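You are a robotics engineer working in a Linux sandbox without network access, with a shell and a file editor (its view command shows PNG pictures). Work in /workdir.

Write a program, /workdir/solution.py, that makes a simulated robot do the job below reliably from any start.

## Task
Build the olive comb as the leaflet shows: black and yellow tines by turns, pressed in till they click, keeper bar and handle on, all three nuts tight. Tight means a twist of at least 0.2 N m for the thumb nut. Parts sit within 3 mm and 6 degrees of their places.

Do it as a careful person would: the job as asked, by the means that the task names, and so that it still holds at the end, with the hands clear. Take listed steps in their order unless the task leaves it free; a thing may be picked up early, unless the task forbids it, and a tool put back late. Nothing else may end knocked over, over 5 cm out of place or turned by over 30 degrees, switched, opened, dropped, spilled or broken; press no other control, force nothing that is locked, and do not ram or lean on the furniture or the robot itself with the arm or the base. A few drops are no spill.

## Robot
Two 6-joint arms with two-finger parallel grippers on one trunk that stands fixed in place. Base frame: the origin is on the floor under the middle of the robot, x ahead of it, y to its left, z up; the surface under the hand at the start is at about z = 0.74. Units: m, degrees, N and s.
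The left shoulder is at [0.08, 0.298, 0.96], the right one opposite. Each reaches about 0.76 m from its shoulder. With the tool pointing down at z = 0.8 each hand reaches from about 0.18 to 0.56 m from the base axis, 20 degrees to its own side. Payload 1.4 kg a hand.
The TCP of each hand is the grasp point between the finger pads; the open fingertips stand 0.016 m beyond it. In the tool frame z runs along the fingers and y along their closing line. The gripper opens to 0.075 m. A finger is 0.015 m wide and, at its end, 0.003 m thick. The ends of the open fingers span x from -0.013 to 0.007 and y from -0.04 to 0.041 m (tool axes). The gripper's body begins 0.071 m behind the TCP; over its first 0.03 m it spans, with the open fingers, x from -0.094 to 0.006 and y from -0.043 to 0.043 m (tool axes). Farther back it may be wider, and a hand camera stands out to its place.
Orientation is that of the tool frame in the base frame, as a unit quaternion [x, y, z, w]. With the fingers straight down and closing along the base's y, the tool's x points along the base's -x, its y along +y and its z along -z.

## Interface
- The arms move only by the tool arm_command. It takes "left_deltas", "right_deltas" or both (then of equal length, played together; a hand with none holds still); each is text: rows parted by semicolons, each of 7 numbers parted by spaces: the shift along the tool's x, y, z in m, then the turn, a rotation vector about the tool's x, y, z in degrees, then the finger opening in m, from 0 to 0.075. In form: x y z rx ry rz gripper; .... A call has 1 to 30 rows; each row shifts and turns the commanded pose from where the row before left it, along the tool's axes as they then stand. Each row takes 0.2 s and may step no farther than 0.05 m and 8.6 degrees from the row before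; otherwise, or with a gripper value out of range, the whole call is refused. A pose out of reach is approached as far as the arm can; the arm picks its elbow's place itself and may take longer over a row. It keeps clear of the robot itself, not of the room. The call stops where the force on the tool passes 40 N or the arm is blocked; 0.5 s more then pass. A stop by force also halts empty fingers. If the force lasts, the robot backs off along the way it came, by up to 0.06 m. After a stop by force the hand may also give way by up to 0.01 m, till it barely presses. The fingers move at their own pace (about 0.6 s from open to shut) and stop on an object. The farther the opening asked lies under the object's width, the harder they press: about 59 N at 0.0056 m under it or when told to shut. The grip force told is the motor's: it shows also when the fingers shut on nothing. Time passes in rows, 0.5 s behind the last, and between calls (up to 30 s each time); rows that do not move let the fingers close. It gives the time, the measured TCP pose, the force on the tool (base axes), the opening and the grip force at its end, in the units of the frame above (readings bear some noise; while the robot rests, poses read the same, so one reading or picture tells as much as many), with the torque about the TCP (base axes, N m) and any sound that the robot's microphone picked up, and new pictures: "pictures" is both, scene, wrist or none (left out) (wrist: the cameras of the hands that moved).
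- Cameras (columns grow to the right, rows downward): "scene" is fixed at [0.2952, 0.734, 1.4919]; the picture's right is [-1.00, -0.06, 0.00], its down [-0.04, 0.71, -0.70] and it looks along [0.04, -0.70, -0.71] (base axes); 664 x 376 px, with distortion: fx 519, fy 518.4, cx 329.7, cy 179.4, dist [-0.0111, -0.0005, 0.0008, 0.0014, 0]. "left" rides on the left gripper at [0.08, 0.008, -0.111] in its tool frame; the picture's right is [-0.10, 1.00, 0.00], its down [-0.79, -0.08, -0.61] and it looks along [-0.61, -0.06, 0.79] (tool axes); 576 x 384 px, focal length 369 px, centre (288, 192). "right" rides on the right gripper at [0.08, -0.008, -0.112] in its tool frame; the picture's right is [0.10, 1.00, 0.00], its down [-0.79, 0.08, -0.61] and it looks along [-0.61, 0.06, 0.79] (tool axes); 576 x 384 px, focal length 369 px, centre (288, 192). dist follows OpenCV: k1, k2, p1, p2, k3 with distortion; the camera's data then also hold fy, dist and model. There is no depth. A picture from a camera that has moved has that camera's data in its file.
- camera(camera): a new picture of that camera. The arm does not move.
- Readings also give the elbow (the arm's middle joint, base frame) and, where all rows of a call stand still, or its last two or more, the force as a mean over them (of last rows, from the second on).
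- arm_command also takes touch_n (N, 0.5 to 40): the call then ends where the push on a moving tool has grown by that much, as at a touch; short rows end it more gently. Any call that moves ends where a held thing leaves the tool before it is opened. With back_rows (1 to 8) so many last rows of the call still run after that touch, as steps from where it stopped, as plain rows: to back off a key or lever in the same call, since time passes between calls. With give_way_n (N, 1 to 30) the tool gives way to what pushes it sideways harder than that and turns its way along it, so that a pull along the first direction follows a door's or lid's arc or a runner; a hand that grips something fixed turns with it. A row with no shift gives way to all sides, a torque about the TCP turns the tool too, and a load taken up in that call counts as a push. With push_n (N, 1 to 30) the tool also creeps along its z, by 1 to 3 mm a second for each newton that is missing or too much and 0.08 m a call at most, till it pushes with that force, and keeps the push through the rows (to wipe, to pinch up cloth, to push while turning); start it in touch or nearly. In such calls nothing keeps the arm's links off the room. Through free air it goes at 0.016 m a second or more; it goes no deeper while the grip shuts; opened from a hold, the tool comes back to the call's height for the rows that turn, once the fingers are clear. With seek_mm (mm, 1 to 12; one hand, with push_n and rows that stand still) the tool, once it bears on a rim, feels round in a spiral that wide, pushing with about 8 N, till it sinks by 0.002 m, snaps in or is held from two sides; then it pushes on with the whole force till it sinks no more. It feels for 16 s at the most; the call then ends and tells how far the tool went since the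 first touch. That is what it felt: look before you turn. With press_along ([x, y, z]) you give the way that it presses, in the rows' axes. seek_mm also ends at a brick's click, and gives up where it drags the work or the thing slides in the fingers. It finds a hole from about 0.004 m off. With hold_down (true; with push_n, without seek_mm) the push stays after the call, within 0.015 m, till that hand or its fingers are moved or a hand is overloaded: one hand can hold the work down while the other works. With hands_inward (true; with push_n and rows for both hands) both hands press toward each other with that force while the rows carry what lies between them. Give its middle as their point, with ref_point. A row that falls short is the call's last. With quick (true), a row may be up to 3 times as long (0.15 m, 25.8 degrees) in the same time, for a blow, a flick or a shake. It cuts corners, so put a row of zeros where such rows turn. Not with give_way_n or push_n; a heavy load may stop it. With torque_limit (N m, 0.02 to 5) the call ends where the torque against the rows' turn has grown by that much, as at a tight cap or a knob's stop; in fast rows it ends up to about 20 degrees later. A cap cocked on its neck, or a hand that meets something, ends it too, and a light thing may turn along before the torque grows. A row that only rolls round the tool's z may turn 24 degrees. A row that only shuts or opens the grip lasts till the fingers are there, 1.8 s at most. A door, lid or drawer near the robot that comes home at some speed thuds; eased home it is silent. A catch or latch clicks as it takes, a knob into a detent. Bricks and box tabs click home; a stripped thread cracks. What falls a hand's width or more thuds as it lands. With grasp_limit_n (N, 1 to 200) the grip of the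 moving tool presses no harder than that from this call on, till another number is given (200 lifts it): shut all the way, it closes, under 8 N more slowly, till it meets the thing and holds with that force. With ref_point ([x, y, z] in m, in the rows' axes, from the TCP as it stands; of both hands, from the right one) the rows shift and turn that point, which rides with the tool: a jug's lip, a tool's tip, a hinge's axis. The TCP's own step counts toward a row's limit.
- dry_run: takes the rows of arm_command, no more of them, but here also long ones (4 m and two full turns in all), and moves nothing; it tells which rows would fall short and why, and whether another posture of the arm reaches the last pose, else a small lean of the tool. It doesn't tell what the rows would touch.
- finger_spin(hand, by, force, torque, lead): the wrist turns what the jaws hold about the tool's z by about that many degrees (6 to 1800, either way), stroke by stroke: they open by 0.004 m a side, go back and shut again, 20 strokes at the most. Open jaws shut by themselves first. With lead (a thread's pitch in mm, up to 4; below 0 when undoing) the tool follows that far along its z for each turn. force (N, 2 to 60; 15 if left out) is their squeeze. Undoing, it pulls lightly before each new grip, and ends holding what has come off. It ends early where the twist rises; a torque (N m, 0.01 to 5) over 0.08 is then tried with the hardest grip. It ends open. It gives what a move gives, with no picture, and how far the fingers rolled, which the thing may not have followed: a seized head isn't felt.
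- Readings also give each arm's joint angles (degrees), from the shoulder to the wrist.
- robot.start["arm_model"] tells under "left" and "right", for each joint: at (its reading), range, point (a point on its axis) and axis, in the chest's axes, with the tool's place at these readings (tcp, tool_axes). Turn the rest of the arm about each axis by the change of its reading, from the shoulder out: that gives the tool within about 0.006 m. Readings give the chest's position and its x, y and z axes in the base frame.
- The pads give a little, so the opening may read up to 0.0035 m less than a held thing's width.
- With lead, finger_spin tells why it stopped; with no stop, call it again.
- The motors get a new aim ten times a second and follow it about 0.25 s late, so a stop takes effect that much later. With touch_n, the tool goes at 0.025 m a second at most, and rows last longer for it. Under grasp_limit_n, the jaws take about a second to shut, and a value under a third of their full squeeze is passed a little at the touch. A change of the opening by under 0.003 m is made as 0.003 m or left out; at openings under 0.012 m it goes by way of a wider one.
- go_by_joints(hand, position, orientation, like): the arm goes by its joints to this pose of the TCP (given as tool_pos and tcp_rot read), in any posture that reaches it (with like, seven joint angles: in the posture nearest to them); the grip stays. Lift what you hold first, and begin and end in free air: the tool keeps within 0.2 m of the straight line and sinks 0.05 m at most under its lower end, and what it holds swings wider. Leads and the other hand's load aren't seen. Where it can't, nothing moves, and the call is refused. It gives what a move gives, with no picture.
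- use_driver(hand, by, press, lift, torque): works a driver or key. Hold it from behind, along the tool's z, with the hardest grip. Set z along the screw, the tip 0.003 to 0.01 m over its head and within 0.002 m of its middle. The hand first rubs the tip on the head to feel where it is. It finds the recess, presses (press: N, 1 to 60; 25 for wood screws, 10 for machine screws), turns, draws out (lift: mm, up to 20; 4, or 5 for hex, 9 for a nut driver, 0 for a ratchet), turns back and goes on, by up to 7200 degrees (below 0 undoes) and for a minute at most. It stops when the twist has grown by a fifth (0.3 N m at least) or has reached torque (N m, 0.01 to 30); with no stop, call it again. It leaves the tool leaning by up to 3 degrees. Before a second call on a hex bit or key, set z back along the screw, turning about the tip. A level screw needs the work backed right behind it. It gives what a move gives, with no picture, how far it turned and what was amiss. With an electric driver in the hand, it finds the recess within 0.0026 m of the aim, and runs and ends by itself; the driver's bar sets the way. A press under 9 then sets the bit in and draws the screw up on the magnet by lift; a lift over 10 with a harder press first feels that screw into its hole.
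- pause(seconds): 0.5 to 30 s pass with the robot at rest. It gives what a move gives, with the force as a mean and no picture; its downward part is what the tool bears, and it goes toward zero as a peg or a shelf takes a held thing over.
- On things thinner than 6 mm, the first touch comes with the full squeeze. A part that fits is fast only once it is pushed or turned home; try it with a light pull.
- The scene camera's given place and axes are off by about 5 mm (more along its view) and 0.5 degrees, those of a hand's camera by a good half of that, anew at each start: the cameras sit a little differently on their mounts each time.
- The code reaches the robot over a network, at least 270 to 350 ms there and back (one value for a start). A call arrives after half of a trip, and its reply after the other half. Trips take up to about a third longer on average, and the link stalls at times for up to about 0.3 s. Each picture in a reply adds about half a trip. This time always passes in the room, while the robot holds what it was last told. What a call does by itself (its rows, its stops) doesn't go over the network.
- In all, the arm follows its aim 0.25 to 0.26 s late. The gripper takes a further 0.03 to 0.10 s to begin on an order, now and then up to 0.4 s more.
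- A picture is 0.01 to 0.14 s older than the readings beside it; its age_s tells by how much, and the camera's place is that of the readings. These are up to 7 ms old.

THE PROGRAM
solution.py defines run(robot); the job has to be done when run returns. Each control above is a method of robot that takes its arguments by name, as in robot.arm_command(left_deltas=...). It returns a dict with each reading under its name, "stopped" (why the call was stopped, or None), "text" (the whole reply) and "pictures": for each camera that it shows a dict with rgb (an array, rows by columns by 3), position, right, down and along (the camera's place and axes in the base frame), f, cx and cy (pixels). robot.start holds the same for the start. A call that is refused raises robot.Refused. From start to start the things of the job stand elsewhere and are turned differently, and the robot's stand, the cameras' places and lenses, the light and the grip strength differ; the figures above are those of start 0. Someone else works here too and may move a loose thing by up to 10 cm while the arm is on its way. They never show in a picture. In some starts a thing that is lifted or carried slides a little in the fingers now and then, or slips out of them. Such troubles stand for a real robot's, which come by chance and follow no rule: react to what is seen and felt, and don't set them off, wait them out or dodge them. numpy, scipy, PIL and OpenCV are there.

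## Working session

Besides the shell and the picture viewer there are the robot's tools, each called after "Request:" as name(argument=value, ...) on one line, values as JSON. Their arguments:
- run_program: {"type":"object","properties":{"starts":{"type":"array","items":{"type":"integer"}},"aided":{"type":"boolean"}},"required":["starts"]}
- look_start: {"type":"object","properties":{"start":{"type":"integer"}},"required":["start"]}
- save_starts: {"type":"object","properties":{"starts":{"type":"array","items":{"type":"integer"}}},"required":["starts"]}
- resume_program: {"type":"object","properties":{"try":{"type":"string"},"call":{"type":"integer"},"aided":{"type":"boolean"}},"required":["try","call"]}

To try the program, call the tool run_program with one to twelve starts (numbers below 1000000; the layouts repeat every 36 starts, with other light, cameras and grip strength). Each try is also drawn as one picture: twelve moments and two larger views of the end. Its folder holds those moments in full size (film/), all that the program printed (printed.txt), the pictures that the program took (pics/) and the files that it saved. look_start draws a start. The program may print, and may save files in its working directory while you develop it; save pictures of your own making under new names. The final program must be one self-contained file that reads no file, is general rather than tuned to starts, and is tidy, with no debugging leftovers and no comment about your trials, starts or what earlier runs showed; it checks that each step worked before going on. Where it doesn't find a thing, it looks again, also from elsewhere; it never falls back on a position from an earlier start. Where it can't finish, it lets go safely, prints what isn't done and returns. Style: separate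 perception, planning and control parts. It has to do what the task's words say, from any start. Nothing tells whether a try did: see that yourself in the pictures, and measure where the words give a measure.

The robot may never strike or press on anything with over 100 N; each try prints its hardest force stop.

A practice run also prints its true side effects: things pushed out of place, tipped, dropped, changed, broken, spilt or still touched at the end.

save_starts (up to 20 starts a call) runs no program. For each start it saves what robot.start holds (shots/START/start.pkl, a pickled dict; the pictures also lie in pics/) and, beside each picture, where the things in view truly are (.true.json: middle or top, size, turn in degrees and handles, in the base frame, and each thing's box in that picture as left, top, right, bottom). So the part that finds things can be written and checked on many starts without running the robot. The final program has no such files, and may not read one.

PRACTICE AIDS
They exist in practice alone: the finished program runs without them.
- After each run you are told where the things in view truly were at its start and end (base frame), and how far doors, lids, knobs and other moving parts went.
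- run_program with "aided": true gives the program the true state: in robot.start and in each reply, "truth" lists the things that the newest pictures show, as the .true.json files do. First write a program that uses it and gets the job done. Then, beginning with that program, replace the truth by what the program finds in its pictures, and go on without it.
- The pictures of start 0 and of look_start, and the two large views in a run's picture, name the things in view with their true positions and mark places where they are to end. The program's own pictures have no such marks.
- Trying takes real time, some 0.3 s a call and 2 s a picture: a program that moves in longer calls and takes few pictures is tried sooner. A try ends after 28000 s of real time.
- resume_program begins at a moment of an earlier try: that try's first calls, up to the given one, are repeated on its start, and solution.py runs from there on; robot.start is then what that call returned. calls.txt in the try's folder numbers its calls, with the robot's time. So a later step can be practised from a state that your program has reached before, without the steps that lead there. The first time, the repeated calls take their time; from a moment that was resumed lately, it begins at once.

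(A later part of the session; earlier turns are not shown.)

```bash
cd /workdir && cat dev/x1.py dev/x2.py dev/x3.py dev/rp.py dev/fake.py dev/viz.py tab.py; python tab.py
```

```text
def main(job, rec, label):
    w, a = job.world, job.arms
    job.survey(); rec.snap('surveyed')
    for h in SIDES: say(h, w.errors[h][ZEROS]/DEG, w.errors[h][:3]/MM)
    for n in ('head','rack','bar','handle',*NUTS): say(n, w.pose(n)[:3,3]/MM, yaw_of(w.pose(n))/DEG)
    h='left'
    def err(goal,tag):
        say(tag,(w.pose(h)[:3,3]-goal[:3,3])/MM,'q',(w.joints[h]-w.joints_for(h,goal)[0])/DEG,'lead',(a.aim[h]-w.joints[h])/DEG,a.reply[h+'_contact_force'],w.gap[h]/MM)
    def settle(goal):
        err(goal,' arrive')
        for i in range(3): a.glide(h,goal); err(goal,'  settle')
    for k,(name,sock,L) in enumerate([('yellow tine 1',1,20),('yellow tine 2',3,10),('yellow tine 3',5,20)]):
        p=apply(w.pose(name),np.array([[0,0,0.042]]))[0]
        for lean in (L,15,10,5,0):
            G=shift(*p)@leaning(bearing(h,p),lean*DEG)
            if in_reach(w,h,G): break
        say('lean',lean)
        a.opening[h]=.03
        a.travel(h,shift(z=.055)@G); confirm(w,a.view(h),'rack')
        p=apply(w.pose(name),np.array([[0,0,0.042]]))[0];G[:3,3]=p
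        a.glide(h,G); settle(G); confirm(w,a.view(h),'rack')
        a.set_fingers(h,0); err(G,'gripped')
        w.loosen_about(name,w.pose(h),np.r_[.3*MM,1*MM,.1*MM,1*DEG,.5*DEG,0]);w.loosen('rack',spread(.5,0,0,.2))
        confirm(w,a.view(h),'rack'); w.hand_to(name,h); say('in hand',w.place[name][:3,3]/MM,w.place[name][:3,2])
        a.glide(h,shift(z=.03)@G,4*MM); err(shift(z=.03)@G,'lifted')
        def goal(z):
            s=apply(w.pose('head'),np.array([[SOCKET_X[sock],0,SOCKET_TOP+z]]))[0]
            T=inverse(w.place[name]); T=turn(z=bearing(h,s)-(np.arctan2(T[1,1],T[0,1])-np.pi/2))@T
            return shift(*s)@T
        a.travel(h,goal(.025))
        v=a.view(h); confirm(w,v,'head'); w.loosen_about(name,w.pose(h),np.r_[.2*MM,.2*MM,.3*MM,.5*DEG,.5*DEG,0]); confirm(w,v,name)
        a.glide(h,goal(.014)); settle(goal(.014)); v=a.view(h); confirm(w,v,'head'); err(goal(.014),'seen')
        rec.snap('over%d'%k)
        if k==0:
            for z in (10,6,2,-2,-6,-10,-15,-20,-25):
                a.play(h,[w.joints_for(h,goal(z*MM))[0]]*3); err(goal(0),'down %d'%z)
        elif k==1:
            a.glide(h,goal(0),3*MM); err(goal(0),'down')
            q0=a.aim[h];f=w.arm_frames(h,w.joints[h]);pt=w.pose(name)[:3,3];F=np.array([0,0,-1.]);dq=joint_twists(f).T@np.r_[F,np.cross(pt,F)]/STIFFNESS
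            for n in (5,10,15,20,25,30):
                a.play(h,[q0+dq*n]*3); err(goal(0),'push %d'%n)
        else:
            a.glide(h,goal(0),3*MM); err(goal(0),'down')
            a.play(h,[a.aim[h]]*10,push_n=25,press_along=[float(x) for x in -w.pose(h)[2,:3]]); err(goal(0),'push_n')
        a.view(h)
        a.play(h,[w.joints[h]]*2); err(goal(0),'relaxed')
        a.set_fingers(h,.022); err(goal(0),'open')
        w.put(name,shift(SOCKET_X[sock],0,SOCKET_TOP),spread(.3,3,1,0),'head'); w.loosen('head',spread(2,0,0,1))
        a.glide(h,goal(.06)); confirm(w,a.view(h),'head'); say('seated',w.place[name][:3,3]/MM)
def main(job, rec, label):
    w, a = job.world, job.arms
    h='right'
    def err(goal,tag):
        say(tag,(w.pose(h)[:3,3]-goal[:3,3])/MM,'q',(w.joints[h]-w.joints_for(h,goal)[0])/DEG,'lead',(a.aim[h]-w.joints[h])/DEG,a.reply[h+'_contact_force'],a.reply[h+'_ft_torque'],w.gap[h]/MM)
    if not label:
        job.survey(); rec.snap('surveyed')
        for s in SIDES: say(s, w.errors[s][ZEROS]/DEG, w.errors[s][:3]/MM)
        for n in ('head','rack','bar','handle',*NUTS): say(n, w.pose(n)[:3,3]/MM, yaw_of(w.pose(n))/DEG)
        for h,x,L in (('left',-.06,20),('right',.1,0)):
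            p=apply(w.pose('head'),np.array([[x,0,.085]]))[0]
            G=shift(*p)@leaning(bearing(h,p),L*DEG);a.travel(h,G);q0=a.aim[h];confirm(w,a.view(h),'head')
            for k,d in enumerate(np.r_[np.arange(0,1.01,.2),np.arange(.9,-1.01,-.1),np.arange(-.9,1.01,.1)]):
                a.play(h,[q0+d*DEG*np.array([1,1,-1,1,1,1])])
                say('H',h,'%.1f'%d,(w.joints[h]-q0)/DEG*[1,1,-1,1,1,1],a.reply[h+'_contact_force'])
                if k%10==5: confirm(w,a.view(h),'head');say('   local',w.errors[h][LOCAL][:3]/MM,w.errors[h][LOCAL][3:]/DEG)
            a.travel(h,parking(h))
        name=min(NUTS,key=lambda n:length(w.pose(n)[:2,3]-ARM_BASE[h][:2,3]))
        def grip():
            p=apply(w.pose(name),np.array([[0,0,.021]]))[0]
            return next(G for G in (shift(*p)@leaning(bearing(h,p),L*DEG) for L in (0,5,10,15,20)) if in_reach(w,h,G,5*MM))
        a.opening[h]=.045;a.travel(h,shift(z=.04)@grip());confirm(w,a.view(h),name)
        a.glide(h,grip());a.settle(h,grip());err(grip(),'at nut');confirm(w,a.view(h),name)
        a.set_fingers(h,0);err(grip(),'gripped');w.hand_to(name,h);w.loosen_about(name,w.pose(h),np.r_[1*MM,1.5*MM,.2*MM,1*DEG,1*DEG,0])
        st=BAR_STUDS[0]
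        def goal(z):
            s=apply(w.pose('head'),np.array([[st.x,st.y,st.top+z]]))[0]
            T=inverse(w.place[name]); T=turn(z=bearing(h,s)+40*DEG-(np.arctan2(T[1,1],T[0,1])-np.pi/2))@T
            return shift(*s)@T
        a.travel(h,goal(.02),TABLE_Z+.07);v=a.view(h);confirm(w,v,'head');confirm(w,v,name);say('in hand',w.place[name][:3,3]/MM)
        a.glide(h,goal(.005));a.settle(h,goal(.005));confirm(w,a.view(h),'head');a.settle(h,goal(.005));err(goal(0),'over');say(truth('nut',goal(0)[:3,3]))
        job.name=name;rec.snap('over')
        for z in (2,0,-2,-4,-7):
            a.glide(h,goal(z*MM));err(goal(0),'down %d'%z)
        a.view(h);say(truth('nut',goal(0)[:3,3]));rec.snap('on')
        for k in range(5):
            r=rec.finger_spin(hand=h,by=360 if k<2 else 1080,lead=1.0 if k else 1.5,force=15,torque=.3);a.take_readings(r);err(goal(0),'spun');a.view(h);say(truth('nut',goal(0)[:3,3]),truth('head'))
def main(job, rec, label):
    w, a = job.world, job.arms
    h='right';name=job.name;st=BAR_STUDS[0]
    def tau():
        f=link_frames(w.joints[h]);F=np.array(a.reply[h+'_contact_force']);return joint_twists(f).T@np.r_[F,np.cross(f[-1][:3,3],F)+a.reply[h+'_ft_torque']]
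    def err(goal,tag):
        say(tag,(w.pose(h)[:3,3]-goal[:3,3])/MM,'lead',(a.aim[h]-w.joints[h])/DEG,'tau',tau(),w.gap[h]/MM,a.reply[h+'_gripper_force'])
    c=w.pose(h)[:3,3].copy();b=bearing(h,c)
    def T(roll,dz=0): return shift(*c)@shift(z=dz)@leaning(b+roll*DEG,0)
    def arc(r0,r1,dz,n): return w.joints_for(h,np.array([T(r0+(r1-r0)*s,dz*s) for s in np.linspace(0,1,n+1)[1:]]))[0]
    a.set_fingers(h,0,grasp_limit_n=12)
    for k in range(12):
        a.follow(h,arc(40,-80,-.5*MM,16),torque_limit=.2);c[2]-=.5*MM;err(T(-80),'stroke')
        a.set_fingers(h,.036)
        a.follow(h,arc(-80,40,0,16))
        if k%3==2:
            w.loosen('head',spread(2,0,0,1));confirm(w,a.view(h),'head');say(truth('nut',c),truth('head'))
        a.set_fingers(h,0,grasp_limit_n=12);err(T(40),'  regrip')
import pickle,glob,zlib,sys,os,numpy as np,cv2,json
sys.path.insert(0,'/workdir');sys.path.insert(0,'/workdir/dev')
from mont import mont
from sol import *
import sol as S
from viz import overlay
np.set_printoptions(precision=2,suppress=True,linewidth=200)
class U(pickle.Unpickler):
    def find_class(s,m,n): return getattr(S,n) if m in('solution','__main__') else super().find_class(m,n)
def loads(b):
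    import io;return U(io.BytesIO(b)).load()
class Run:
    def __init__(s,run):
        s.d=sorted(glob.glob(f'/workdir/runs/{run}*'))[0] if not os.path.isdir(f'/workdir/runs/{run}') else f'/workdir/runs/{run}';s.L=pickle.load(open(s.d+'/log.pkl','rb'))
        s.P=[i for i,(n,k,r) in enumerate(s.L) if r.get('pictures')]
    def pic(s,i,c=None):
        r=s.L[i][2];c=c or list(r['pictures'])[0];p=dict(r['pictures'][c])
        if p['rgb'] is None: p['rgb']=cv2.imread(sorted(glob.glob(f'{s.d}/pics/*_{c}.png'),key=lambda f:int(os.path.basename(f).split('_')[0]))[-sum(1 for k in s.P if k>=i and c in s.L[k][2]['pictures'])])[...,::-1]
        return c,p
    def bgr(s,i,c=None):
        a=np.ascontiguousarray(s.pic(i,c)[1]['rgb'][...,::-1]).copy();cv2.putText(a,str(i),(3,22),0,.7,(255,255,0),2);return a
    def world(s,i):
        w=World.__new__(World);w.__dict__.update(loads(zlib.decompress(s.L[i][2]['world'])));s.read(w,i);return w
    def read(s,w,i):
        a=Arms.__new__(Arms);a.world=w
        while 'left_tool_pos' not in s.L[i][2]: i-=1
        a.take_readings(s.L[i][2])
    def view(s,i,w=None,c=None):
        w=w or s.world(i);c,p=s.pic(i,c);v=View(c,p)
        if c in SIDES: v.hide_fingers(w.mount[c],w.gap[c])
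        v.classify(w.eye(c));return w,v
def show(ims,cols=2,s=1): mont(ims,'/workdir/v/a.png',cols,s)
if __name__=='__main__':
    R=Run(sys.argv[1]);print(R.P);show([R.bgr(int(i)) for i in sys.argv[4:]],int(sys.argv[2]),float(sys.argv[3]))
# kinematic dry test of solution.py with the start pictures only
import sys,pickle,numpy as np,os
sys.path.insert(0,'/workdir');os.chdir('/tmp')
import solution as S
from scipy.spatial.transform import Rotation as R
class F:
    class Refused(Exception): pass
    def __init__(s,i):
        s.start=pickle.load(open(f'/workdir/shots/{i}/start.pkl','rb'));s.r=dict(s.start);s.T={h:S.pose(R.from_quat(s.r[h+'_tcp_rot']).as_matrix(),s.r[h+'_tool_pos']) for h in S.SIDES}
    def arm_command(s,**k):
        for h in S.SIDES:
            if h+'_deltas' in k:
                rows=np.array([[float(x) for x in r.split()] for r in k[h+'_deltas'].split(';')]);print(h,len(rows),np.linalg.norm(rows[:,:3],axis=1).max().round(3),np.linalg.norm(rows[:,3:6],axis=1).max().round(1))
                for r in rows: s.T[h]=s.T[h]@S.nudge(np.r_[r[:3],r[3:6]*S.DEG])
                q=S.solve_joints(S.inverse(S.ARM_BASE[h])@s.T[h])[0]
                s.r.update({h+'_tool_pos':s.T[h][:3,3],h+'_tcp_rot':R.from_matrix(s.T[h][:3,:3]).as_quat(),h+'_joint angles':np.insert(q/S.DEG*S.READING_SIGNS[h]+S.READING_ZEROS,2,0)})
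        return {**s.r,'pictures':{}}
    def camera(s,camera): return s.r
S.run(F(int(sys.argv[1])))
import numpy as np,cv2
import sol as S
def overlay(w,v,names=None,s=2,lab=''):
    a=cv2.resize(np.clip(v.rgb,0,255).astype(np.uint8)[...,::-1],None,fx=s,fy=s,interpolation=cv2.INTER_CUBIC).copy()
    e=w.expected_edges(v,names or w.things())
    if len(e.points):
        p,_,_=w.project(v,e)
        for x in p: cv2.circle(a,tuple(int(c) for c in ((x+.5)*s-.5)*16),int(8*s),(255,0,255),-1,cv2.LINE_AA,4)
    cv2.putText(a,str(lab),(3,22),0,.7,(255,255,0),2)
    return a
import json,pickle,numpy as np
def truth(i):
    T=[]
    for c in ['scene','left','right']:
        for t in json.load(open(f'shots/{i}/pics/000_{c}.true.json'))['things']:
            if not any(t['name']==u['name'] and np.allclose(t.get('centre',0),u.get('centre',0),atol=.002) for u in T): T.append(t)
    return T
if __name__=='__main__':
  names=set()
  for i in range(36):
    T=truth(i); d=pickle.load(open(f'shots/{i}/start.pkl','rb'))
    s=f'{i:2d} '
    for n in ['comb head','keeper bar','comb handle']:
        t=[t for t in T if t['name']==n]
        s+= ('%.2f,%.2f,%4d'%(*t[0]['centre'][:2],t[0]['yaw']) if t else '-').ljust(17)
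    L=[t for t in T if 'tine' in t['name']]
    if L: s+='rack %d %.2f,%.2f,%4d '%(len(L),*np.mean([t['centre'][:2] for t in L],0),L[0]['yaw'])
    s+=' nuts '+' '.join('%.2f,%.2f'%tuple(t['centre'][:2]) for t in T if 'nut' in t['name'])
    s+=' z%.3f'%T[0]['foot_top_z'][0]+' ch%.3f'%d['chest position'][2]
    print(s)
    for t in T: names.add((t['name'],tuple(t.get('size',()))))
  print(names)
 0 0.46,0.05, -94   0.28,-0.25, -79  0.42,-0.25, -25  rack 11 0.31,0.27, -93  nuts 0.62,-0.10 0.47,-0.41 z0.740 ch0.960
 1 0.48,-0.09, -83  0.29,-0.37, -92  0.35,-0.24,   2  rack 11 0.41,0.24, -60  nuts 0.61,-0.27 0.40,-0.41 z0.740 ch0.960
 2 0.48,-0.20,-165  0.33,-0.48, -82  0.48,-0.45,  27  rack 11 0.53,0.10,-103  nuts 0.62,-0.40 0.50,-0.61 z0.740 ch0.960
 3 0.61,0.00, -88   0.34,-0.24, 105  0.44,-0.07,  -9  rack 11 0.46,0.20,-107  nuts 0.64,-0.25 0.56,-0.32 z0.740 ch0.960
 4 0.55,-0.10, -92  0.36,-0.17, -99  0.45,-0.18,  -7  rack 11 0.45,0.22, -67  nuts 0.67,-0.32 0.55,-0.40 z0.740 ch0.960
 5 0.49,0.24,  94   0.32,-0.16, -83  0.46,-0.24,  -9  rack 11 0.30,0.21, -88  nuts 0.55,-0.23 0.64,-0.28 z0.740 ch0.960
 6 0.60,0.02,-175   0.40,-0.28, -90  0.51,-0.28,-135  rack 11 0.47,0.27,-112  nuts 0.55,-0.08 0.73,-0.32 z0.740 ch0.960
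 7 0.60,0.14,-101   0.34,-0.21,  88  0.48,-0.06, 179  rack 12 0.45,0.21, -89  nuts 0.48,-0.30 z0.740 ch0.960
 8 0.62,0.05, -89   0.42,-0.12, -86  0.50,-0.20,  10  rack 11 0.45,0.26, -79  nuts 0.70,-0.26 0.59,-0.36 z0.740 ch0.960
 9 0.69,0.17,  90   0.43,-0.16, -89  0.55,-0.24, 178  rack 11 0.50,0.26, -55  nuts 0.67,-0.22 0.60,-0.17 z0.740 ch0.960
10 0.62,0.12, -85   0.39,-0.12, -91  0.49,-0.22, 145  rack 11 0.45,0.24, -89  nuts 0.65,-0.15 0.62,-0.22 z0.740 ch0.960
11 0.42,-0.05,-100  0.24,-0.28,-103  0.34,-0.35, 169  rack 11 0.43,0.28,-119  nuts 0.51,-0.32 0.54,-0.40 z0.740 ch0.960
12 0.66,-0.10,  78  0.41,-0.28, -83  0.49,-0.36,   3  rack 11 0.44,0.18, -61  nuts 0.66,-0.31 0.54,-0.39 z0.740 ch0.960
13 0.55,-0.17, -86  0.31,-0.37, -74  0.39,-0.34,   0  rack 11 0.39,0.22,-101  nuts 0.45,-0.40 0.45,-0.30 z0.740 ch0.960
14 0.65,-0.11, -90  0.43,-0.47, -96  0.60,-0.42,  24  rack 11 0.48,0.07, -86  nuts 0.73,-0.41 0.69,-0.50 z0.740 ch0.960
15 0.60,0.05,  95   0.32,-0.20,  96  0.49,-0.28, -21  rack 11 0.43,0.28, -88  nuts 0.76,-0.23 0.58,-0.21 z0.740 ch0.960
16 0.55,-0.04,  83  0.34,-0.19, -68  0.44,-0.29,   0  rack 11 0.43,0.27, -68  nuts 0.52,-0.31 0.52,-0.43 z0.740 ch0.960
17 0.54,0.08, -93   0.27,-0.26, -90  0.40,-0.17, -21  rack 11 0.38,0.21, -70  nuts 0.53,-0.21 0.43,-0.35 z0.740 ch0.960
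18 0.68,0.13,  95   0.42,-0.31,  92  0.60,-0.19,   3  rack 11 0.50,0.17,-124  nuts 0.53,-0.19 0.71,-0.31 z0.740 ch0.960
19 0.54,0.19, -95   0.29,-0.20, -86  0.53,-0.15,  -5  rack 11 0.32,0.27, -73  nuts 0.52,-0.33 0.40,-0.23 z0.740 ch0.960
20 0.63,-0.02, -86  0.39,-0.30, -77  0.48,-0.20,  -6  rack 11 0.45,0.29,-109  nuts 0.60,-0.27 0.61,-0.33 z0.740 ch0.960
21 0.58,0.02,-108   0.33,-0.19,  92  0.40,-0.30,  -1  rack 11 0.39,0.18, -77  nuts 0.57,-0.30 0.54,-0.38 z0.740 ch0.960
22 0.61,-0.03,-103  0.34,-0.25, -91  0.44,-0.13, 144  rack 11 0.53,0.31, -79  nuts 0.58,-0.35 0.57,-0.42 z0.740 ch0.960
23 0.64,-0.00,  93  0.46,-0.26, -92  0.53,-0.27,   6  rack 11 0.46,0.18, -77  nuts 0.68,-0.23 0.67,-0.40 z0.740 ch0.960
24 0.59,-0.03, 161  0.45,-0.31, -68  0.61,-0.25, 169  rack 11 0.47,0.21, -72  nuts 0.73,-0.35 0.62,-0.38 z0.740 ch0.960
25 0.44,0.18, -96   0.27,-0.18,  96  0.42,-0.19, -37  rack 11 0.31,0.20, -91  nuts 0.52,-0.23 0.50,-0.33 z0.740 ch0.960
26 0.56,0.04, -92   0.36,-0.22,  84  0.50,-0.22,-127  rack 11 0.39,0.25, -79  nuts 0.69,-0.15 0.57,-0.34 z0.740 ch0.960
27 0.41,0.12, 176   0.24,-0.13, -78  0.33,-0.05,-174  rack 11 0.45,0.39,-111  nuts 0.56,-0.15 0.46,-0.13 z0.740 ch0.960
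28 0.54,-0.01, -94  0.32,-0.22, -90  0.47,-0.28,-116  rack 11 0.49,0.32,-123  nuts 0.69,-0.26 0.61,-0.30 z0.740 ch0.960
29 0.56,0.10, -83   0.34,-0.17, -77  0.47,-0.28,  36  rack 11 0.37,0.35, -96  nuts 0.71,-0.20 0.57,-0.29 z0.740 ch0.960
30 0.62,-0.01, -85  0.40,-0.35,-102  0.48,-0.24,  -2  rack 11 0.48,0.25, -94  nuts 0.73,-0.31 0.63,-0.22 z0.740 ch0.960
31 0.55,0.11,  97   0.38,-0.18,  85  0.56,-0.17,   6  rack 11 0.41,0.18, -86  nuts 0.68,-0.29 0.62,-0.25 z0.740 ch0.960
32 0.74,-0.06, -87  0.44,-0.35, -78  0.57,-0.18,  28  rack 11 0.50,0.16, -85  nuts 0.66,-0.29 0.67,-0.42 z0.740 ch0.960
33 0.62,0.22,  80   0.36,-0.14, -81  0.56,-0.06,  -9  rack 11 0.45,0.37, -82  nuts 0.51,-0.20 0.68,-0.21 z0.740 ch0.960
34 0.59,0.08,  92   0.34,-0.21, 102  0.46,-0.09, -12  rack 11 0.45,0.28, -89  nuts 0.61,-0.12 0.77,-0.21 z0.740 ch0.960
35 0.52,0.13, -89   0.32,-0.13,  95  0.39,-0.13,   4  rack 11 0.35,0.33, -79  nuts 0.45,-0.13 0.47,-0.22 z0.740 ch0.960
{('short tine', (0.016, 0.016, 0.077)), ('keeper bar', (0.32, 0.024, 0.012)), ('thumb nut', (0.027, 0.027, 0.017)), ('tine board', (0.224, 0.096, 0.016)), ('comb handle', (0.026, 0.184, 0.026)), ('long tine', (0.016, 0.016, 0.099)), ('comb head', (0.32, 0.104, 0.053))}
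```

View /workdir/start0/pics/000_scene.png

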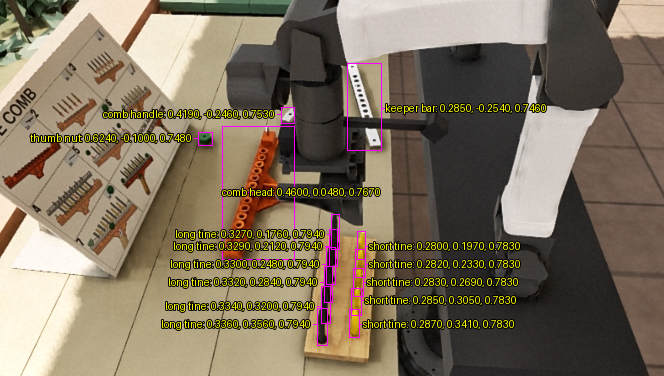

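```bash
cd /workdir && ls runs/008_start11 runs/008_start11/film runs/010_start11 && cat runs/008_start11/out.txt | head -60 | cut -c1-220 && cat runs/010_start11/out.txt | cut -c1-250 | head -50; cat runs/010_start11/printed.txt; cat runs/010_start11/calls.txt | tail -30 | cut -c1-200
```

```text
runs/008_start11:
calls.txt
film
film.png
log.pkl
out.txt
pics
printed.txt
snaps.pkl
solution.py

runs/008_start11/film:
00_0s.png
01_19s.png
02_36s.png
03_53s.png
04_77s.png
05_95s.png
06_118s.png
07_140s.png
08_176s.png
09_220s.png
10_331s.png
11_456s.png

runs/010_start11:
calls.txt
film
film.png
log.pkl
out.txt
pics
printed.txt
snaps.pkl
solution.py
[9 19]   confirm right head True 449/477 [ 29.6 -34.6  -0. ] [ 0.   0.  -1.7]
[11 23]   confirm right head True 432/467 [-0.9  0.3  0. ] [-0.  -0.   1.1]
[13 28]   confirm right head True 499/591 [-1.4 -3.6  0. ] [-0.  -0.   1.7]
[16 34]   confirm right bar True 220/220 [ 2.8 -3.1  0. ] [ 0.  -0.   0.4]
[19 39]   confirm right handle True 79/91 [-7.3 -0.7 -0. ] [-0.   0.  -3.1]
[22 43]   confirm right nut 1 True 22/28 [-0.7  0.  -0. ] [-0.   0.  -2.7]
[25 46]   confirm right nut 2 True 23/28 [ 0.1 -0.5 -0. ] [0.  0.  4.8]
[30 53]   confirm right nut 3 True 26/28 [0.1 0.4 0. ] [ 0.   0.  -4.5]
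[34 62]   confirm left rack True 438/455 [ 3.2 -6.8 -0. ] [0.  0.  0.6]
[36 66]   confirm left rack True 411/454 [ 1.7  1.9 -0. ] [ 0.  -0.   2.6]
[38 72]   confirm left rack True 541/570 [-0.4  2.7 -0. ] [ 0.  0. -2.]
[40 77]   confirm left head True 443/528 [4.4 4.7 0. ] [-0.  -0.   0.6]
[40 77] SNAP surveyed
[40 77] left [-0.21  0.12  0.7  -0.04 -0.3   0.21] [-7.07  5.76  2.74]
[40 77] right [ 0.07 -0.12  0.27  4.36  1.47  3.3 ] [ 5.35 -3.36 -1.23]
[40 77] head [442.62 -58.45 740.  ] -99.86
[40 77] rack [421.36 286.24 740.  ] -119.48
[40 77] bar [ 222.33 -282.59  740.  ] -102.51
[40 77] handle [ 326.08 -359.02  740.  ] 169.38
[40 77] nut 1 [ 502.13 -324.78  740.  ] -2.32
[40 77] nut 2 [ 514.81 -460.39  740.  ] 5.27
[40 77] nut 3 [ 523.56 -398.36  740.  ] -4.16
[42 80]   confirm left head True 587/709 [-0.1 -0.6  0. ] [0.  0.  0.2]
[43 82] H left 0.0 [-0.06 -0.49 -0.04  0.04  0.32 -0.14] [0.2, -1.5, 1.2]
[44 83] H left 0.2 [ 0.12 -0.39 -0.04  0.08  0.29 -0.11] [1.7, -1.2, 0.2]
[45 84] H left 0.4 [ 0.4  -0.19 -0.04  0.2   0.35 -0.04] [-5.4, 3.7, 0.9]
[46 85] H left 0.6 [0.66 0.19 0.34 0.34 0.3  0.19] [6.2, -5.3, -0.8]
[47 86] H left 0.8 [0.78 0.26 0.41 0.57 0.73 0.31] [5.1, -4.9, -0.1]
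[48 88] H left 1.0 [0.97 0.41 0.51 0.71 0.85 0.67] [-0.8, 0.3, 0.7]
[49 88]   confirm left head True 583/710 [-0.4  0.4  0. ] [-0.   0.   0.1]
[49 88]    local [ 0.29 -1.08  0.11] [ 0.   -0.02  0.1 ]
[50 89] H left 0.9 [0.91 0.44 0.57 0.79 0.93 0.83] [-1.8, 1.6, -0.1]
[51 90] H left 0.8 [0.67 0.42 0.58 0.58 0.89 0.85] [-0.6, 0.1, -1.4]
[52 92] H left 0.7 [0.67 0.4  0.42 0.44 0.84 0.85] [2.0, -1.2, 2.3]
[53 93] H left 0.6 [0.7  0.36 0.11 0.3  0.84 0.61] [2.7, -1.9, -0.3]
[54 94] H left 0.5 [0.57 0.41 0.2  0.34 0.86 0.63] [-0.4, 0.6, 0.0]
[55 95] H left 0.4 [0.38 0.4  0.11 0.24 0.82 0.55] [-1.7, 0.6, 0.5]
[56 96] H left 0.3 [ 0.41  0.32 -0.06 -0.03  0.33  0.48] [7.1, -4.3, -0.7]
[57 97] H left 0.2 [ 0.35  0.31 -0.13  0.01  0.36  0.4 ] [7.5, -5.4, -0.9]
[58 98] H left 0.1 [ 0.33  0.11 -0.56 -0.22  0.31  0.37] [7.1, -4.5, -0.8]
[59 100] H left 0.0 [ 0.18  0.02 -0.62 -0.28  0.33  0.22] [6.7, -5.9, -1.0]
[60 100]   confirm left head True 599/738 [ 0.4  0.4 -0. ] [-0.   0.  -0.1]
[60 100]    local [0.49 0.14 0.27] [-0.05 -0.03  0.1 ]
[61 101] H left -0.1 [ 0.03 -0.07 -0.69 -0.32 -0.04  0.07] [4.0, -2.4, -0.4]
[62 102] H left -0.2 [-0.05 -0.01 -0.61 -0.3  -0.04 -0.05] [3.5, -1.7, -0.5]
[63 104] H left -0.3 [-0.18 -0.06 -0.6  -0.3   0.02 -0.1 ] [5.2, -2.8, -0.5]
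[64 105] H left -0.4 [-0.22 -0.06 -0.65 -0.35 -0.02 -0.07] [2.6, -1.4, -0.2]
[65 106] H left -0.5 [-0.36 -0.55 -1.53 -1.03 -0.1  -0.24] [-7.6, 5.8, -0.2]
[66 107] H left -0.6 [-0.44 -0.55 -1.39 -0.9  -0.51 -0.52] [1.8, -1.6, 0.3]
[67 108] H left -0.7 [-0.46 -0.56 -1.45 -0.95 -0.5  -0.45] [-0.2, 0.3, -1.3]
[68 109] H left -0.8 [-0.68 -0.62 -1.4  -1.32 -0.41 -0.47] [9.1, -6.1, -0.7]
[69 110] H left -0.9 [-0.79 -0.52 -1.23 -1.1  -0.47 -0.52] [2.2, -1.6, -0.2]
[70 111] H left -1.0 [-0.83 -0.64 -1.42 -1.16 -0.88 -0.77] [-8.0, 6.7, -1.0]
[71 111]   confirm left head True 594/715 [0.3 0.2 0. ] [-0.   0.  -0.1]
[71 111]    local [0.35 0.66 0.26] [-0.05 -0.06 -0.04]
[72 113] H left -0.9 [-0.75 -0.69 -1.45 -1.15 -0.87 -0.8 ] [-0.6, 0.4, 0.1]
[73 114] H left -0.8 [-0.75 -0.67 -1.42 -1.14 -0.89 -0.8 ] [1.3, -1.3, 0.4]
[74 115] H left -0.7 [-0.67 -0.63 -1.31 -1.02 -0.91 -0.77] [-0.6, 0.9, -1.6]
[75 116] H left -0.6 [-0.57 -0.76 -1.64 -1.41 -0.88 -0.74] [5.9, -4.9, 0.1]
[76 117] H left -0.5 [-0.51 -0.64 -0.91 -0.82 -0.47 -0.53] [6.4, -4.9, -0.2]
[2 242] stroke [-1.88 -0.74  0.64] lead [-0.13 -0.14  0.01 -0.3  -0.1  -0.5 ] tau [-0.24 -0.59 -0.35 -0.1   0.02  0.09] 26.50 14.30
[5 249]   regrip [-0.44  0.56 -1.27] lead [ 0.06 -0.38 -0.09  0.22  0.01  0.1 ] tau [-0.18 -0.37 -1.03 -0.72 -0.08  0.05] 26.50 11.80
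[6 253] stroke [-1.6  -0.44 -0.54] lead [-0.14 -0.28 -0.09 -0.15 -0.04 -0.27] tau [-0.22 -0.3  -1.37 -1.03 -0.09 -0.08] 26.50 11.20
[9 261]   regrip [-1.65 -0.12 -0.07] lead [ 0.14  0.04 -0.49  0.25 -0.07  0.25] tau [-0.35  0.03  0.23  0.18 -0.13 -0.02] 26.50 14.40
[10 265] stroke [-1.89  1.06  0.27] lead [-0.31 -0.24  0.02 -0.3  -0.21 -0.4 ] tau [0.22 0.01 1.46 1.19 0.12 0.34] 26.50 15.10
[13 271]   confirm right head True 125/177 [-1.5  1.1  0. ] [ 0.  -0.  -1.4]
[13 271] [([0.43, -0.199, 0.794], 80.0, 0)] [([0.426, -0.052, 0.767], -102.0, 0)]
[14 273]   regrip [-1.21  0.39 -0.74] lead [ 0.12 -0.12 -0.32  0.31  0.03  0.19] tau [-0.3  -0.28 -0.43 -0.22 -0.13  0.03] 26.50 14.20
[15 278] stroke [-1.9  -0.09 -0.26] lead [-0.09 -0.28 -0.13 -0.09 -0.38 -0.53] tau [ 0.44 -0.57 -1.22 -0.8   0.18 -0.09] 26.50 13.40
[18 285]   regrip [-2.33  0.44 -2.11] lead [ 0.01 -0.04 -0.88  0.78 -0.06  0.27] tau [-0.13 -0.52 -0.74 -0.33 -0.13  0.1 ] 26.50 12.20
[19 290] stroke [-2.63  0.58 -1.76] lead [-0.33 -0.31 -0.38  0.16 -0.05 -0.29] tau [0.01 0.36 1.74 1.23 0.01 0.32] 26.50 13.00
[22 297]   regrip [-2.53 -1.25 -1.36] lead [ 0.23  0.05 -0.86  0.51 -0.06  0.07] tau [-0.65  0.27  0.32  0.13 -0.29  0.03] 26.50 15.10
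[23 302] stroke [-2.33  0.6  -0.54] lead [-0.31 -0.27 -0.12 -0.22 -0.09 -0.14] tau [-0.11 -0.5  -1.2  -0.83  0.06 -0.05] 26.50 14.90
[26 308]   confirm right head True 130/185 [-1.3  4.9  0. ] [-0.  -0.  -1.7]
[26 308] [([0.43, -0.2, 0.793], 83.0, 0)] [([0.43, -0.053, 0.767], -103.0, 0)]
[27 311]   regrip [-1.92  1.2  -2.  ] lead [ 0.17 -0.11 -0.67  0.53 -0.06  0.06] tau [ 0.07 -0.13 -0.57 -0.4  -0.01  0.03] 26.50 11.00
[28 316] stroke [-2.64 -0.66 -1.  ] lead [-0.11 -0.08 -0.64  0.49 -0.19 -0.59] tau [ 0.08 -0.53 -1.58 -1.03  0.08 -0.12] 26.50 11.70
[31 323]   regrip [-1.14 -0.27 -0.94] lead [ 0.14 -0.17 -0.38  0.31  0.03  0.1 ] tau [ 0.12 -0.43 -0.88 -0.46  0.18  0.  ] 26.50 14.70
[32 328] stroke [-2.33 -1.04 -0.55] lead [-0.02 -0.21 -0.24 -0.1  -0.18 -0.64] tau [ 0.22 -0.76 -1.42 -0.87  0.1  -0.07] 26.50 14.30
[35 336]   regrip [-2.14 -0.57 -1.4 ] lead [ 0.14 -0.1  -0.62  0.38 -0.06 -0.  ] tau [-0.09 -0.03  0.45  0.39 -0.04 -0.04] 26.20 15.30
[36 341] stroke [-2.25 -0.12 -0.91] lead [-0.2  -0.22 -0.3   0.05 -0.08 -0.46] tau [-0.4  -1.03 -2.52 -1.64 -0.11 -0.15] 26.20 15.30
[39 346]   confirm right head True 123/182 [-0.6  4.9  0. ] [-0.  -0.  -2.3]
[39 346] [([0.429, -0.201, 0.792], 86.0, 0)] [([0.435, -0.054, 0.767], -106.0, 0)]
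[40 349]   regrip [-1.57  1.15 -2.22] lead [ 0.16 -0.12 -0.81  0.63  0.05  0.15] tau [-0.37 -0.48 -0.66 -0.3  -0.13  0.06] 26.50 13.10
[41 354] stroke [-1.64 -1.15 -1.61] lead [-0.08 -0.19 -0.51  0.53  0.   -0.32] tau [ 0.06 -0.78 -1.73 -1.17  0.07 -0.06] 26.50 12.70
[44 361]   regrip [-2.2  -1.58 -2.59] lead [ 0.26 -0.11 -0.92  0.75  0.04 -0.1 ] tau [ 0.1  -0.02 -0.35 -0.24 -0.02  0.03] 26.90 15.10
[45 366] stroke [-2.52 -1.15 -2.51] lead [ 0.   -0.38 -0.49  0.33 -0.19 -0.52] tau [0.67 1.08 2.3  1.32 0.12 0.37] 26.90 15.10
[48 373]   regrip [-2.59 -0.84 -1.68] lead [ 0.12 -0.03 -0.83  0.52  0.03 -0.07] tau [-0.28 -0.06 -0.11 -0.05 -0.11 -0.02] 26.50 13.50
[49 378] stroke [-3.11 -1.06 -1.29] lead [ 0.01 -0.17 -0.53  0.15 -0.29 -0.7 ] tau [ 0.24 -0.87 -0.88 -0.43  0.27  0.04] 26.50 12.90
[52 383]   confirm right head False 67/185 [-0.  0.  0.] [-0. -0.  0.]
[52 383] [([0.428, -0.204, 0.791], 88.0, 0)] [([0.44, -0.058, 0.767], -108.0, 0)]
[53 386]   regrip [-2.9  -0.94 -2.77] lead [ 0.17 -0.06 -1.05  0.82 -0.01  0.12] tau [-0.27  0.17  0.45  0.28 -0.03 -0.07] 26.50 12.40
[53 386] real time 164.13 pictures 5
193 303.7 s arm_command
194 307.9 s arm_command
195 308.2 s camera
196 310.6 s arm_command
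197 315.5 s arm_command
198 317.0 s arm_command
199 321.0 s arm_command
200 323.3 s arm_command
201 328.1 s arm_command
202 329.5 s arm_command
203 333.5 s arm_command
204 335.6 s arm_command
205 340.9 s arm_command
206 342.4 s arm_command
207 346.5 s arm_command
208 346.9 s camera
209 349.2 s arm_command
210 353.7 s arm_command
211 355.1 s arm_command
212 359.3 s arm_command
213 361.1 s arm_command
214 366.0 s arm_command
215 367.3 s arm_command
216 371.4 s arm_command
217 373.2 s arm_command
218 377.7 s arm_command
219 379.0 s arm_command
220 383.1 s arm_command
221 383.4 s camera
222 386.1 s arm_command
```

View /workdir/runs/008_start11/film.png

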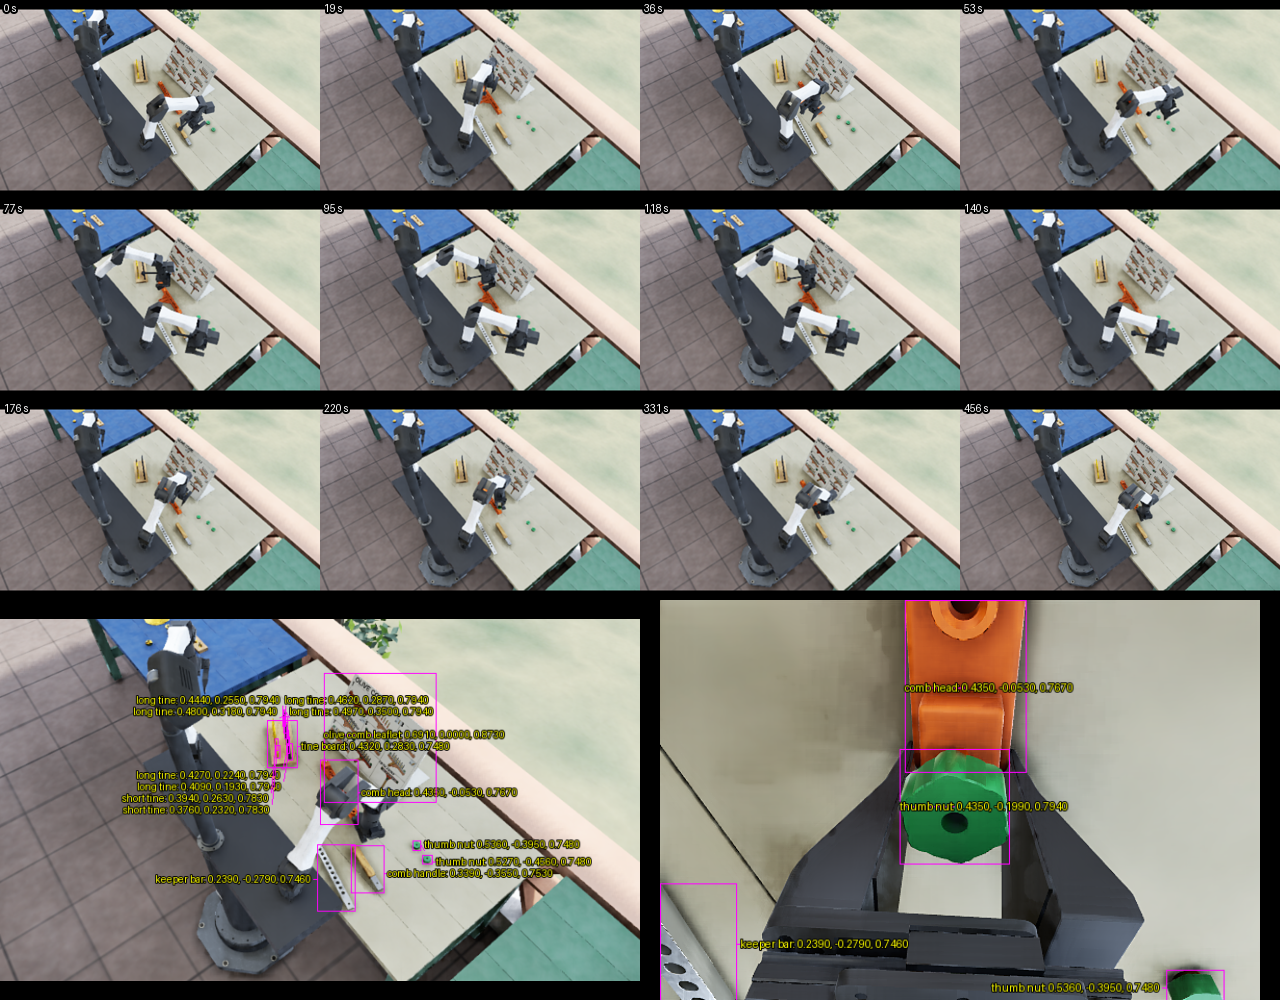

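```bash
cd /workdir && tail -32 runs/008_start11/out.txt | cut -c1-420; cat runs/007_start25/out.txt | cut -c1-230 | sed -n '20,75p'
```

```text
[152 212]   confirm right nut 1 False 40/66 [-0.  0.  0.] [0. 0. 0.]
[153 214] gripped [-0.77 -0.71 -1.26] q [-0.04  0.04  0.24 -0.19 -0.1   0.16] lead [ 0.24  0.41 -0.12  0.09 -0.04  0.06] [-0.3, 0.8, 0.8] [-0.04, 0.05, -0.01] 25.80
[155 218]   confirm right head True 115/173 [-0.1  0.4 -0. ] [ 0. -0.  0.]
[155 218]   confirm right nut 1 True 28/42 [-0.4 -0.8 -0.5] [-0.1 -0.1 -0.9]
[155 218] in hand [-0.39 -0.05 20.21]
[162 227]   confirm right head True 119/174 [ 0.4 -0.8  0. ] [-0. -0.  0.]
[163 228] over [0.07 0.21 5.29] q [ 0.03 -0.54 -0.44  0.92 -0.03 -0.1 ] lead [-0.13  0.38  0.13 -0.06 -0.1  -0.07] [0.4, 0.4, -0.2] [0.04, 0.02, -0.02] 25.80
[163 228] [([0.432, -0.199, 0.807], 78.0, 0)]
[163 228] SNAP over
[164 230] down 2 [-0.33  0.17  2.39] q [ 0.04 -0.37  0.01  0.26 -0.04 -0.17] lead [-0.14  0.55 -0.07  0.02 -0.09  0.35] [-0.2, 0.6, 1.6] [-0.01, 0.05, 0.0] 25.80
[165 231] down 0 [ 0.28 -0.4  -1.37] q [-0.09  0.15  0.09 -0.24  0.07  0.23] lead [-0.06  0.4  -0.16  0.14 -0.21  0.12] [7.5, 3.5, -0.9] [-0.07, 0.06, 0.03] 25.80
[166 232] down -2 [-0.69 -0.41 -2.94] q [ 0.1   0.24  0.4  -0.54 -0.26 -0.02] lead [-0.    0.37 -0.1   0.1   0.07 -0.18] [0.0, 0.6, 0.8] [0.04, 0.03, 0.03] 25.80
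[167 234] down -4 [-0.81 -0.46 -4.23] q [-0.11  0.28  0.61 -0.87  0.17 -0.12] lead [ 0.02  0.5  -0.41  0.03 -0.02 -0.07] [-2.5, -0.7, 0.1] [-0.01, 0.01, -0.01] 25.80
[168 235] down -7 [ 0.6   0.28 -6.2 ] q [-0.    0.62  0.51 -1.28  0.07  0.15] lead [ 0.1   0.6  -0.32 -0.11 -0.22  0.01] [-0.6, 0.8, 0.9] [0.17, 0.08, -0.03] 25.80
[169 235] [([0.432, -0.199, 0.795], 78.0, 0)]
[169 235] SNAP on
[170 266]   TEXT finger_spin the arm has no room for the strokes fingers rolled: 143.0|strokes: 5|stopped: the arm has no room for the strokes
[170 266] spun [ -4.3   -1.68 -10.4 ] q [ -10.76   -9.3    18.42   -8.65    0.82 -149.51] lead [ 10.79  10.55 -18.26   7.28  -1.02 149.7 ] [-1.4, -0.4, 0.0] [0.01, -0.01, 0.0] 26.90
[171 266] [([0.429, -0.197, 0.794], -62.0, 0)] [([0.423, -0.051, 0.767], -101.0, 0)]
[172 331]   TEXT finger_spin None fingers rolled: 3.0|strokes: 3
[172 331] spun [  0.97  -4.07 -30.72] q [ -11.46   -5.69   18.45  -12.22    1.22 -149.36] lead [ 11.49   6.93 -18.3   10.86  -1.41 149.55] [0.5, 0.5, 0.2] [-0.01, 0.02, 0.08] 74.80
[173 331] [([0.433, -0.198, 0.794], -66.0, 0)] [([0.433, -0.051, 0.767], -104.0, 0)]
[174 360]   TEXT finger_spin the arm has no room for the strokes fingers rolled: 3.0|strokes: 3|stopped: the arm has no room for the strokes
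[174 360] spun [ -3.02 -10.13 -34.79] q [ -12.61   -5.5    19.46  -12.66    1.84 -149.49] lead [ 12.64   6.75 -19.31  11.29  -2.03 149.68] [0.6, 0.4, 0.3] [0.02, -0.08, 0.04] 26.20
[175 360] [([0.431, -0.198, 0.794], -66.0, 0)] [([0.434, -0.051, 0.767], -104.0, 0)]
[176 425]   TEXT finger_spin None fingers rolled: 3.0|strokes: 3
[176 425] spun [  1.58 -12.68 -52.2 ] q [ -13.36   -2.18   19.13  -15.53    2.38 -149.51] lead [ 13.39   3.43 -18.97  14.17  -2.57 149.71] [0.4, 0.5, 1.2] [0.01, -0.04, -0.01] 75.10
[177 425] [([0.436, -0.199, 0.794], -65.0, 0)] [([0.436, -0.052, 0.767], -103.0, 0)]
[178 455]   TEXT finger_spin the arm has no room for the strokes fingers rolled: 3.0|strokes: 3|stopped: the arm has no room for the strokes
[178 455] spun [ -0.41 -16.87 -55.51] q [ -14.24   -1.97   19.96  -16.38    2.93 -149.44] lead [ 14.27   3.22 -19.8   15.01  -3.12 149.64] [1.7, 0.8, 0.1] [0.01, -0.08, -0.01] 36.40
[179 455] [([0.435, -0.199, 0.794], -66.0, 0)] [([0.435, -0.052, 0.767], -104.0, 0)]
[179 455] real time 371.26 pictures 47
[50 94]   confirm left head True 410/526 [2.2 1.2 0. ] [0. 0. 0.]
[52 99]   confirm left head True 420/469 [-0.4 -1.4 -0. ] [ 0.  -0.   0.1]
[52 99] SNAP surveyed
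[52 99] left [0.   0.17 0.62 3.01 0.   1.29] [ 7.77  1.72 -0.82]
[52 99] right [ 0.06  0.24  0.36  1.69 -0.87 -0.25] [0.   1.13 0.12]
[52 99] head [468.83 175.39 740.  ] -96.02
[52 99] rack [297.79 195.75 740.  ] -91.14
[52 99] bar [ 263.16 -184.43  740.  ] 96.82
[52 99] handle [ 408.95 -192.13  740.  ] -36.42
[52 99] nut 1 [ 490.19 -328.81  740.  ] 4.56
[52 99] nut 2 [ 512.71 -230.38  740.  ] -0.85
[52 99] nut 3 [ 555.96 -390.02  740.  ] -1.08
[52 99] lean 0
[54 104]   confirm left rack True 577/618 [-0.4  0.3 -0. ] [-0.  0. -0.]
[55 107]  arrive [ 9.86  2.11 10.41] q [ 0.04 -1.94 -1.22  1.12  1.16 -0.16] lead [-0.24  2.61  1.36 -1.52 -0.84 -0.03] [-2.6, -0.3, 13.4] 30.20
[56 109]   settle [9.66 2.17 9.98] q [-0.11 -1.99 -1.04  0.9   1.44  0.14] lead [-0.14  2.82  1.64 -1.3  -2.04  0.05] [-2.0, -0.7, 14.4] 30.20
[57 111]   settle [9.97 2.94 9.92] q [-0.03 -1.8  -1.23  1.05  1.59  0.01] lead [ 0.12  2.62  1.79 -1.42 -2.18 -0.21] [-1.4, 0.5, 14.9] 30.20
[58 113]   settle [9.96 3.78 9.92] q [ 0.17 -1.82 -1.2   1.05  1.59 -0.08] lead [-0.08  2.65  1.8  -1.45 -2.19 -0.11] [-1.5, -0.3, 14.2] 30.20
[59 113]   confirm left rack True 462/560 [ 0.5 -0.3 -0. ] [-0. -0.  0.]
[60 115] gripped [8.23 0.85 7.27] q [ 0.43 -1.35 -0.95  0.61  0.12 -0.23] lead [-0.26  1.98  1.52 -0.93 -0.56  0.03] [-0.9, -0.3, 10.3] 0.00
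[61 115]   confirm left rack True 479/565 [-1.4  0.1 -0. ] [-0.   0.  -0.1]
[61 115] in hand [ 9.37 -1.31 48.91] [-0.03  0.   -1.  ]
[62 119] lifted [ 1.13 -1.88 -1.71] q [-0.27  0.46 -0.07 -0.48 -0.17  0.24] lead [-0.   -0.66 -0.04  0.57 -0.36 -0.06] [-0.1, 0.3, -1.7] 0.00
[64 123]   confirm left head True 516/553 [-0.4 -0.8 -0. ] [0.  0.  0.1]
[64 123]   confirm left yellow tine 1 False 0/40 [0. 0. 0.] [0. 0. 0.]
[65 125]  arrive [-0.66  0.17 -1.75] q [ 0.02  0.22  0.05 -0.03 -0.06 -0.19] lead [ 0.07  0.12  0.48 -0.37  0.2   0.37] [1.5, -1.0, 1.1] 0.00
[66 126]   settle [1.66 1.13 0.08] q [ 0.19 -0.01 -0.06 -0.28  0.    0.12] lead [-0.09 -0.37 -0.1  -0.12  0.18  0.25] [12.0, -1.7, -1.5] 0.00
[67 128]   settle [ 0.08 -0.93 -0.04] q [-0.19  0.02 -0.03 -0.01  0.11 -0.15] lead [ 0.07 -0.39  0.16  0.11  0.08 -0.02] [-1.4, 1.0, -1.0] 0.00
[68 129]   settle [-0.5   0.2   0.89] q [ 0.08 -0.11 -0.    0.19 -0.16 -0.03] lead [ 0.04 -0.26  0.13 -0.09  0.04  0.19] [-1.3, 0.3, -0.3] 0.00
[69 129]   confirm left head True 521/555 [ 0.1 -0.1  0. ] [-0. -0.  0.]
[69 129] seen [0.48 0.45 1.15] q [ 0.11  0.06 -0.38  0.36 -0.11 -0.03] lead [ 0.04 -0.26  0.13 -0.09  0.04  0.19] [-1.3, 0.3, -0.3] 0.00
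[69 129] SNAP over0
[70 131] down 10 [ 2.46 -0.51 14.35] q [ 0.03 -0.9  -1.86  2.36 -0.16 -0.05] lead [-0.03  0.12  0.88 -0.61  0.16  0.05] [0.1, -0.6, 0.7] 0.00
[71 132] down 6 [ 1.22 -0.01 10.21] q [ 0.08 -0.75 -1.13  1.63 -0.17 -0.1 ] lead [-0.07  0.27  0.55 -0.59  0.17  0.1 ] [0.5, -0.2, -0.1] 0.00
[72 134] down 2 [ 1.59 -0.37  6.9 ] q [ 0.03 -0.52 -0.77  0.94 -0.17 -0.05] lead [-0.03  0.35  0.58 -0.59  0.17  0.05] [0.2, 0.5, 1.2] 0.00
[73 135] down -2 [ 0.35 -0.34  1.4 ] q [ 0.   -0.1  -0.17  0.19 -0.11 -0.02] lead [ 0.    0.26  0.36 -0.54  0.11  0.02] [-2.9, 0.4, 0.6] 0.00
[74 136] down -6 [ 1.72 -0.43 -1.65] q [ 0.01  0.19  0.   -0.54 -0.11 -0.03] lead [-0.01  0.31  0.54 -0.5   0.11  0.03] [0.1, 0.4, 1.1] 0.00
[75 138] down -10 [ 2.01 -0.32 -5.28] q [ 0.05  0.77 -0.16 -0.75 -0.17 -0.06] lead [-0.05  0.07  1.04 -0.97  0.17  0.06] [-1.0, -0.6, 0.9] 0.00
[76 139] down -15 [ 1.86 -0.3  -9.78] q [ 0.05  1.    0.49 -1.73 -0.17 -0.06] lead [-0.05  0.28  0.8  -0.83  0.17  0.06] [-0.3, 0.4, 1.0] 0.00
[77 141] down -20 [  1.52  -0.28 -15.63] q [ 0.05  1.49  1.01 -2.69 -0.17 -0.06] lead [-0.05  0.24  0.65 -0.7   0.17  0.06] [-0.9, 0.4, 1.2] 0.00
[78 142] down -25 [  1.89  -0.84 -21.01] q [-0.02  2.02  1.34 -3.61 -0.17  0.01] lead [ 0.02  0.19  0.68 -0.61  0.17 -0.01] [0.9, -0.6, 1.1] 0.00
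[80 144] relaxed [  2.8   -0.93 -20.43] q [-0.03  2.12  1.01 -3.43 -0.17 -0.09] lead [ 0.01 -0.1   0.33 -0.18  0.    0.1 ] [-3.9, 0.3, 0.1] 0.00
[81 145] open [  3.    -1.02 -20.35] q [-0.04  2.11  1.   -3.46 -0.17 -0.08] lead [ 0.02 -0.09  0.34 -0.15  0.    0.09] [-1.3, -0.1, 0.3] 22.10
[83 157]   TEXT arm_command stopped in row 20 (left hand): the force on the tool passed its limit at 49 N (the readings are from after the stop); the commanded pose is now the measured one stops so far: 1, the hardest at 49 N|stop
[84 157]   confirm left head False 7/273 [0. 0. 0.] [-0.  0.  0.]
[84 157] seated [-80.   0.  24.]
[84 157] lean 5
[85 162]   TEXT arm_command None stops so far: 1, the hardest at 49 N
[86 162]   confirm left rack True 497/587 [ 0.2 -0.5 -0. ] [ 0.   0.  -0.1]
[87 165]   TEXT arm_command None stops so far: 1, the hardest at 49 N
[87 165]  arrive [-0.97  0.65 -3.34] q [-0.16  0.63  0.33 -0.74  0.3  -0.06] lead [-0.03 -0.14 -0.2   0.63 -0.14 -0.1 ] [-0.2, 0.5, 0.5] 30.00
[88 167]   TEXT arm_command None stops so far: 1, the hardest at 49 N
[88 167]   settle [ 0.81  0.4  -2.19] q [-0.02  0.31  0.29 -0.87  0.22 -0.1 ] lead [ 0.12 -0.51 -0.5   1.27 -0.37  0.29] [1.1, -0.6, -1.3] 30.00
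[89 168]   TEXT arm_command None stops so far: 1, the hardest at 49 N
[89 168]   settle [ 2.2  -0.66 -0.39] q [ 0.11  0.06 -0.02 -0.56 -0.08  0.16] lead [-0.02 -0.57 -0.48  0.96 -0.29  0.1 ] [-1.8, -0.8, -0.5] 30.00
[90 169]   TEXT arm_command None stops so far: 1, the hardest at 49 N
```

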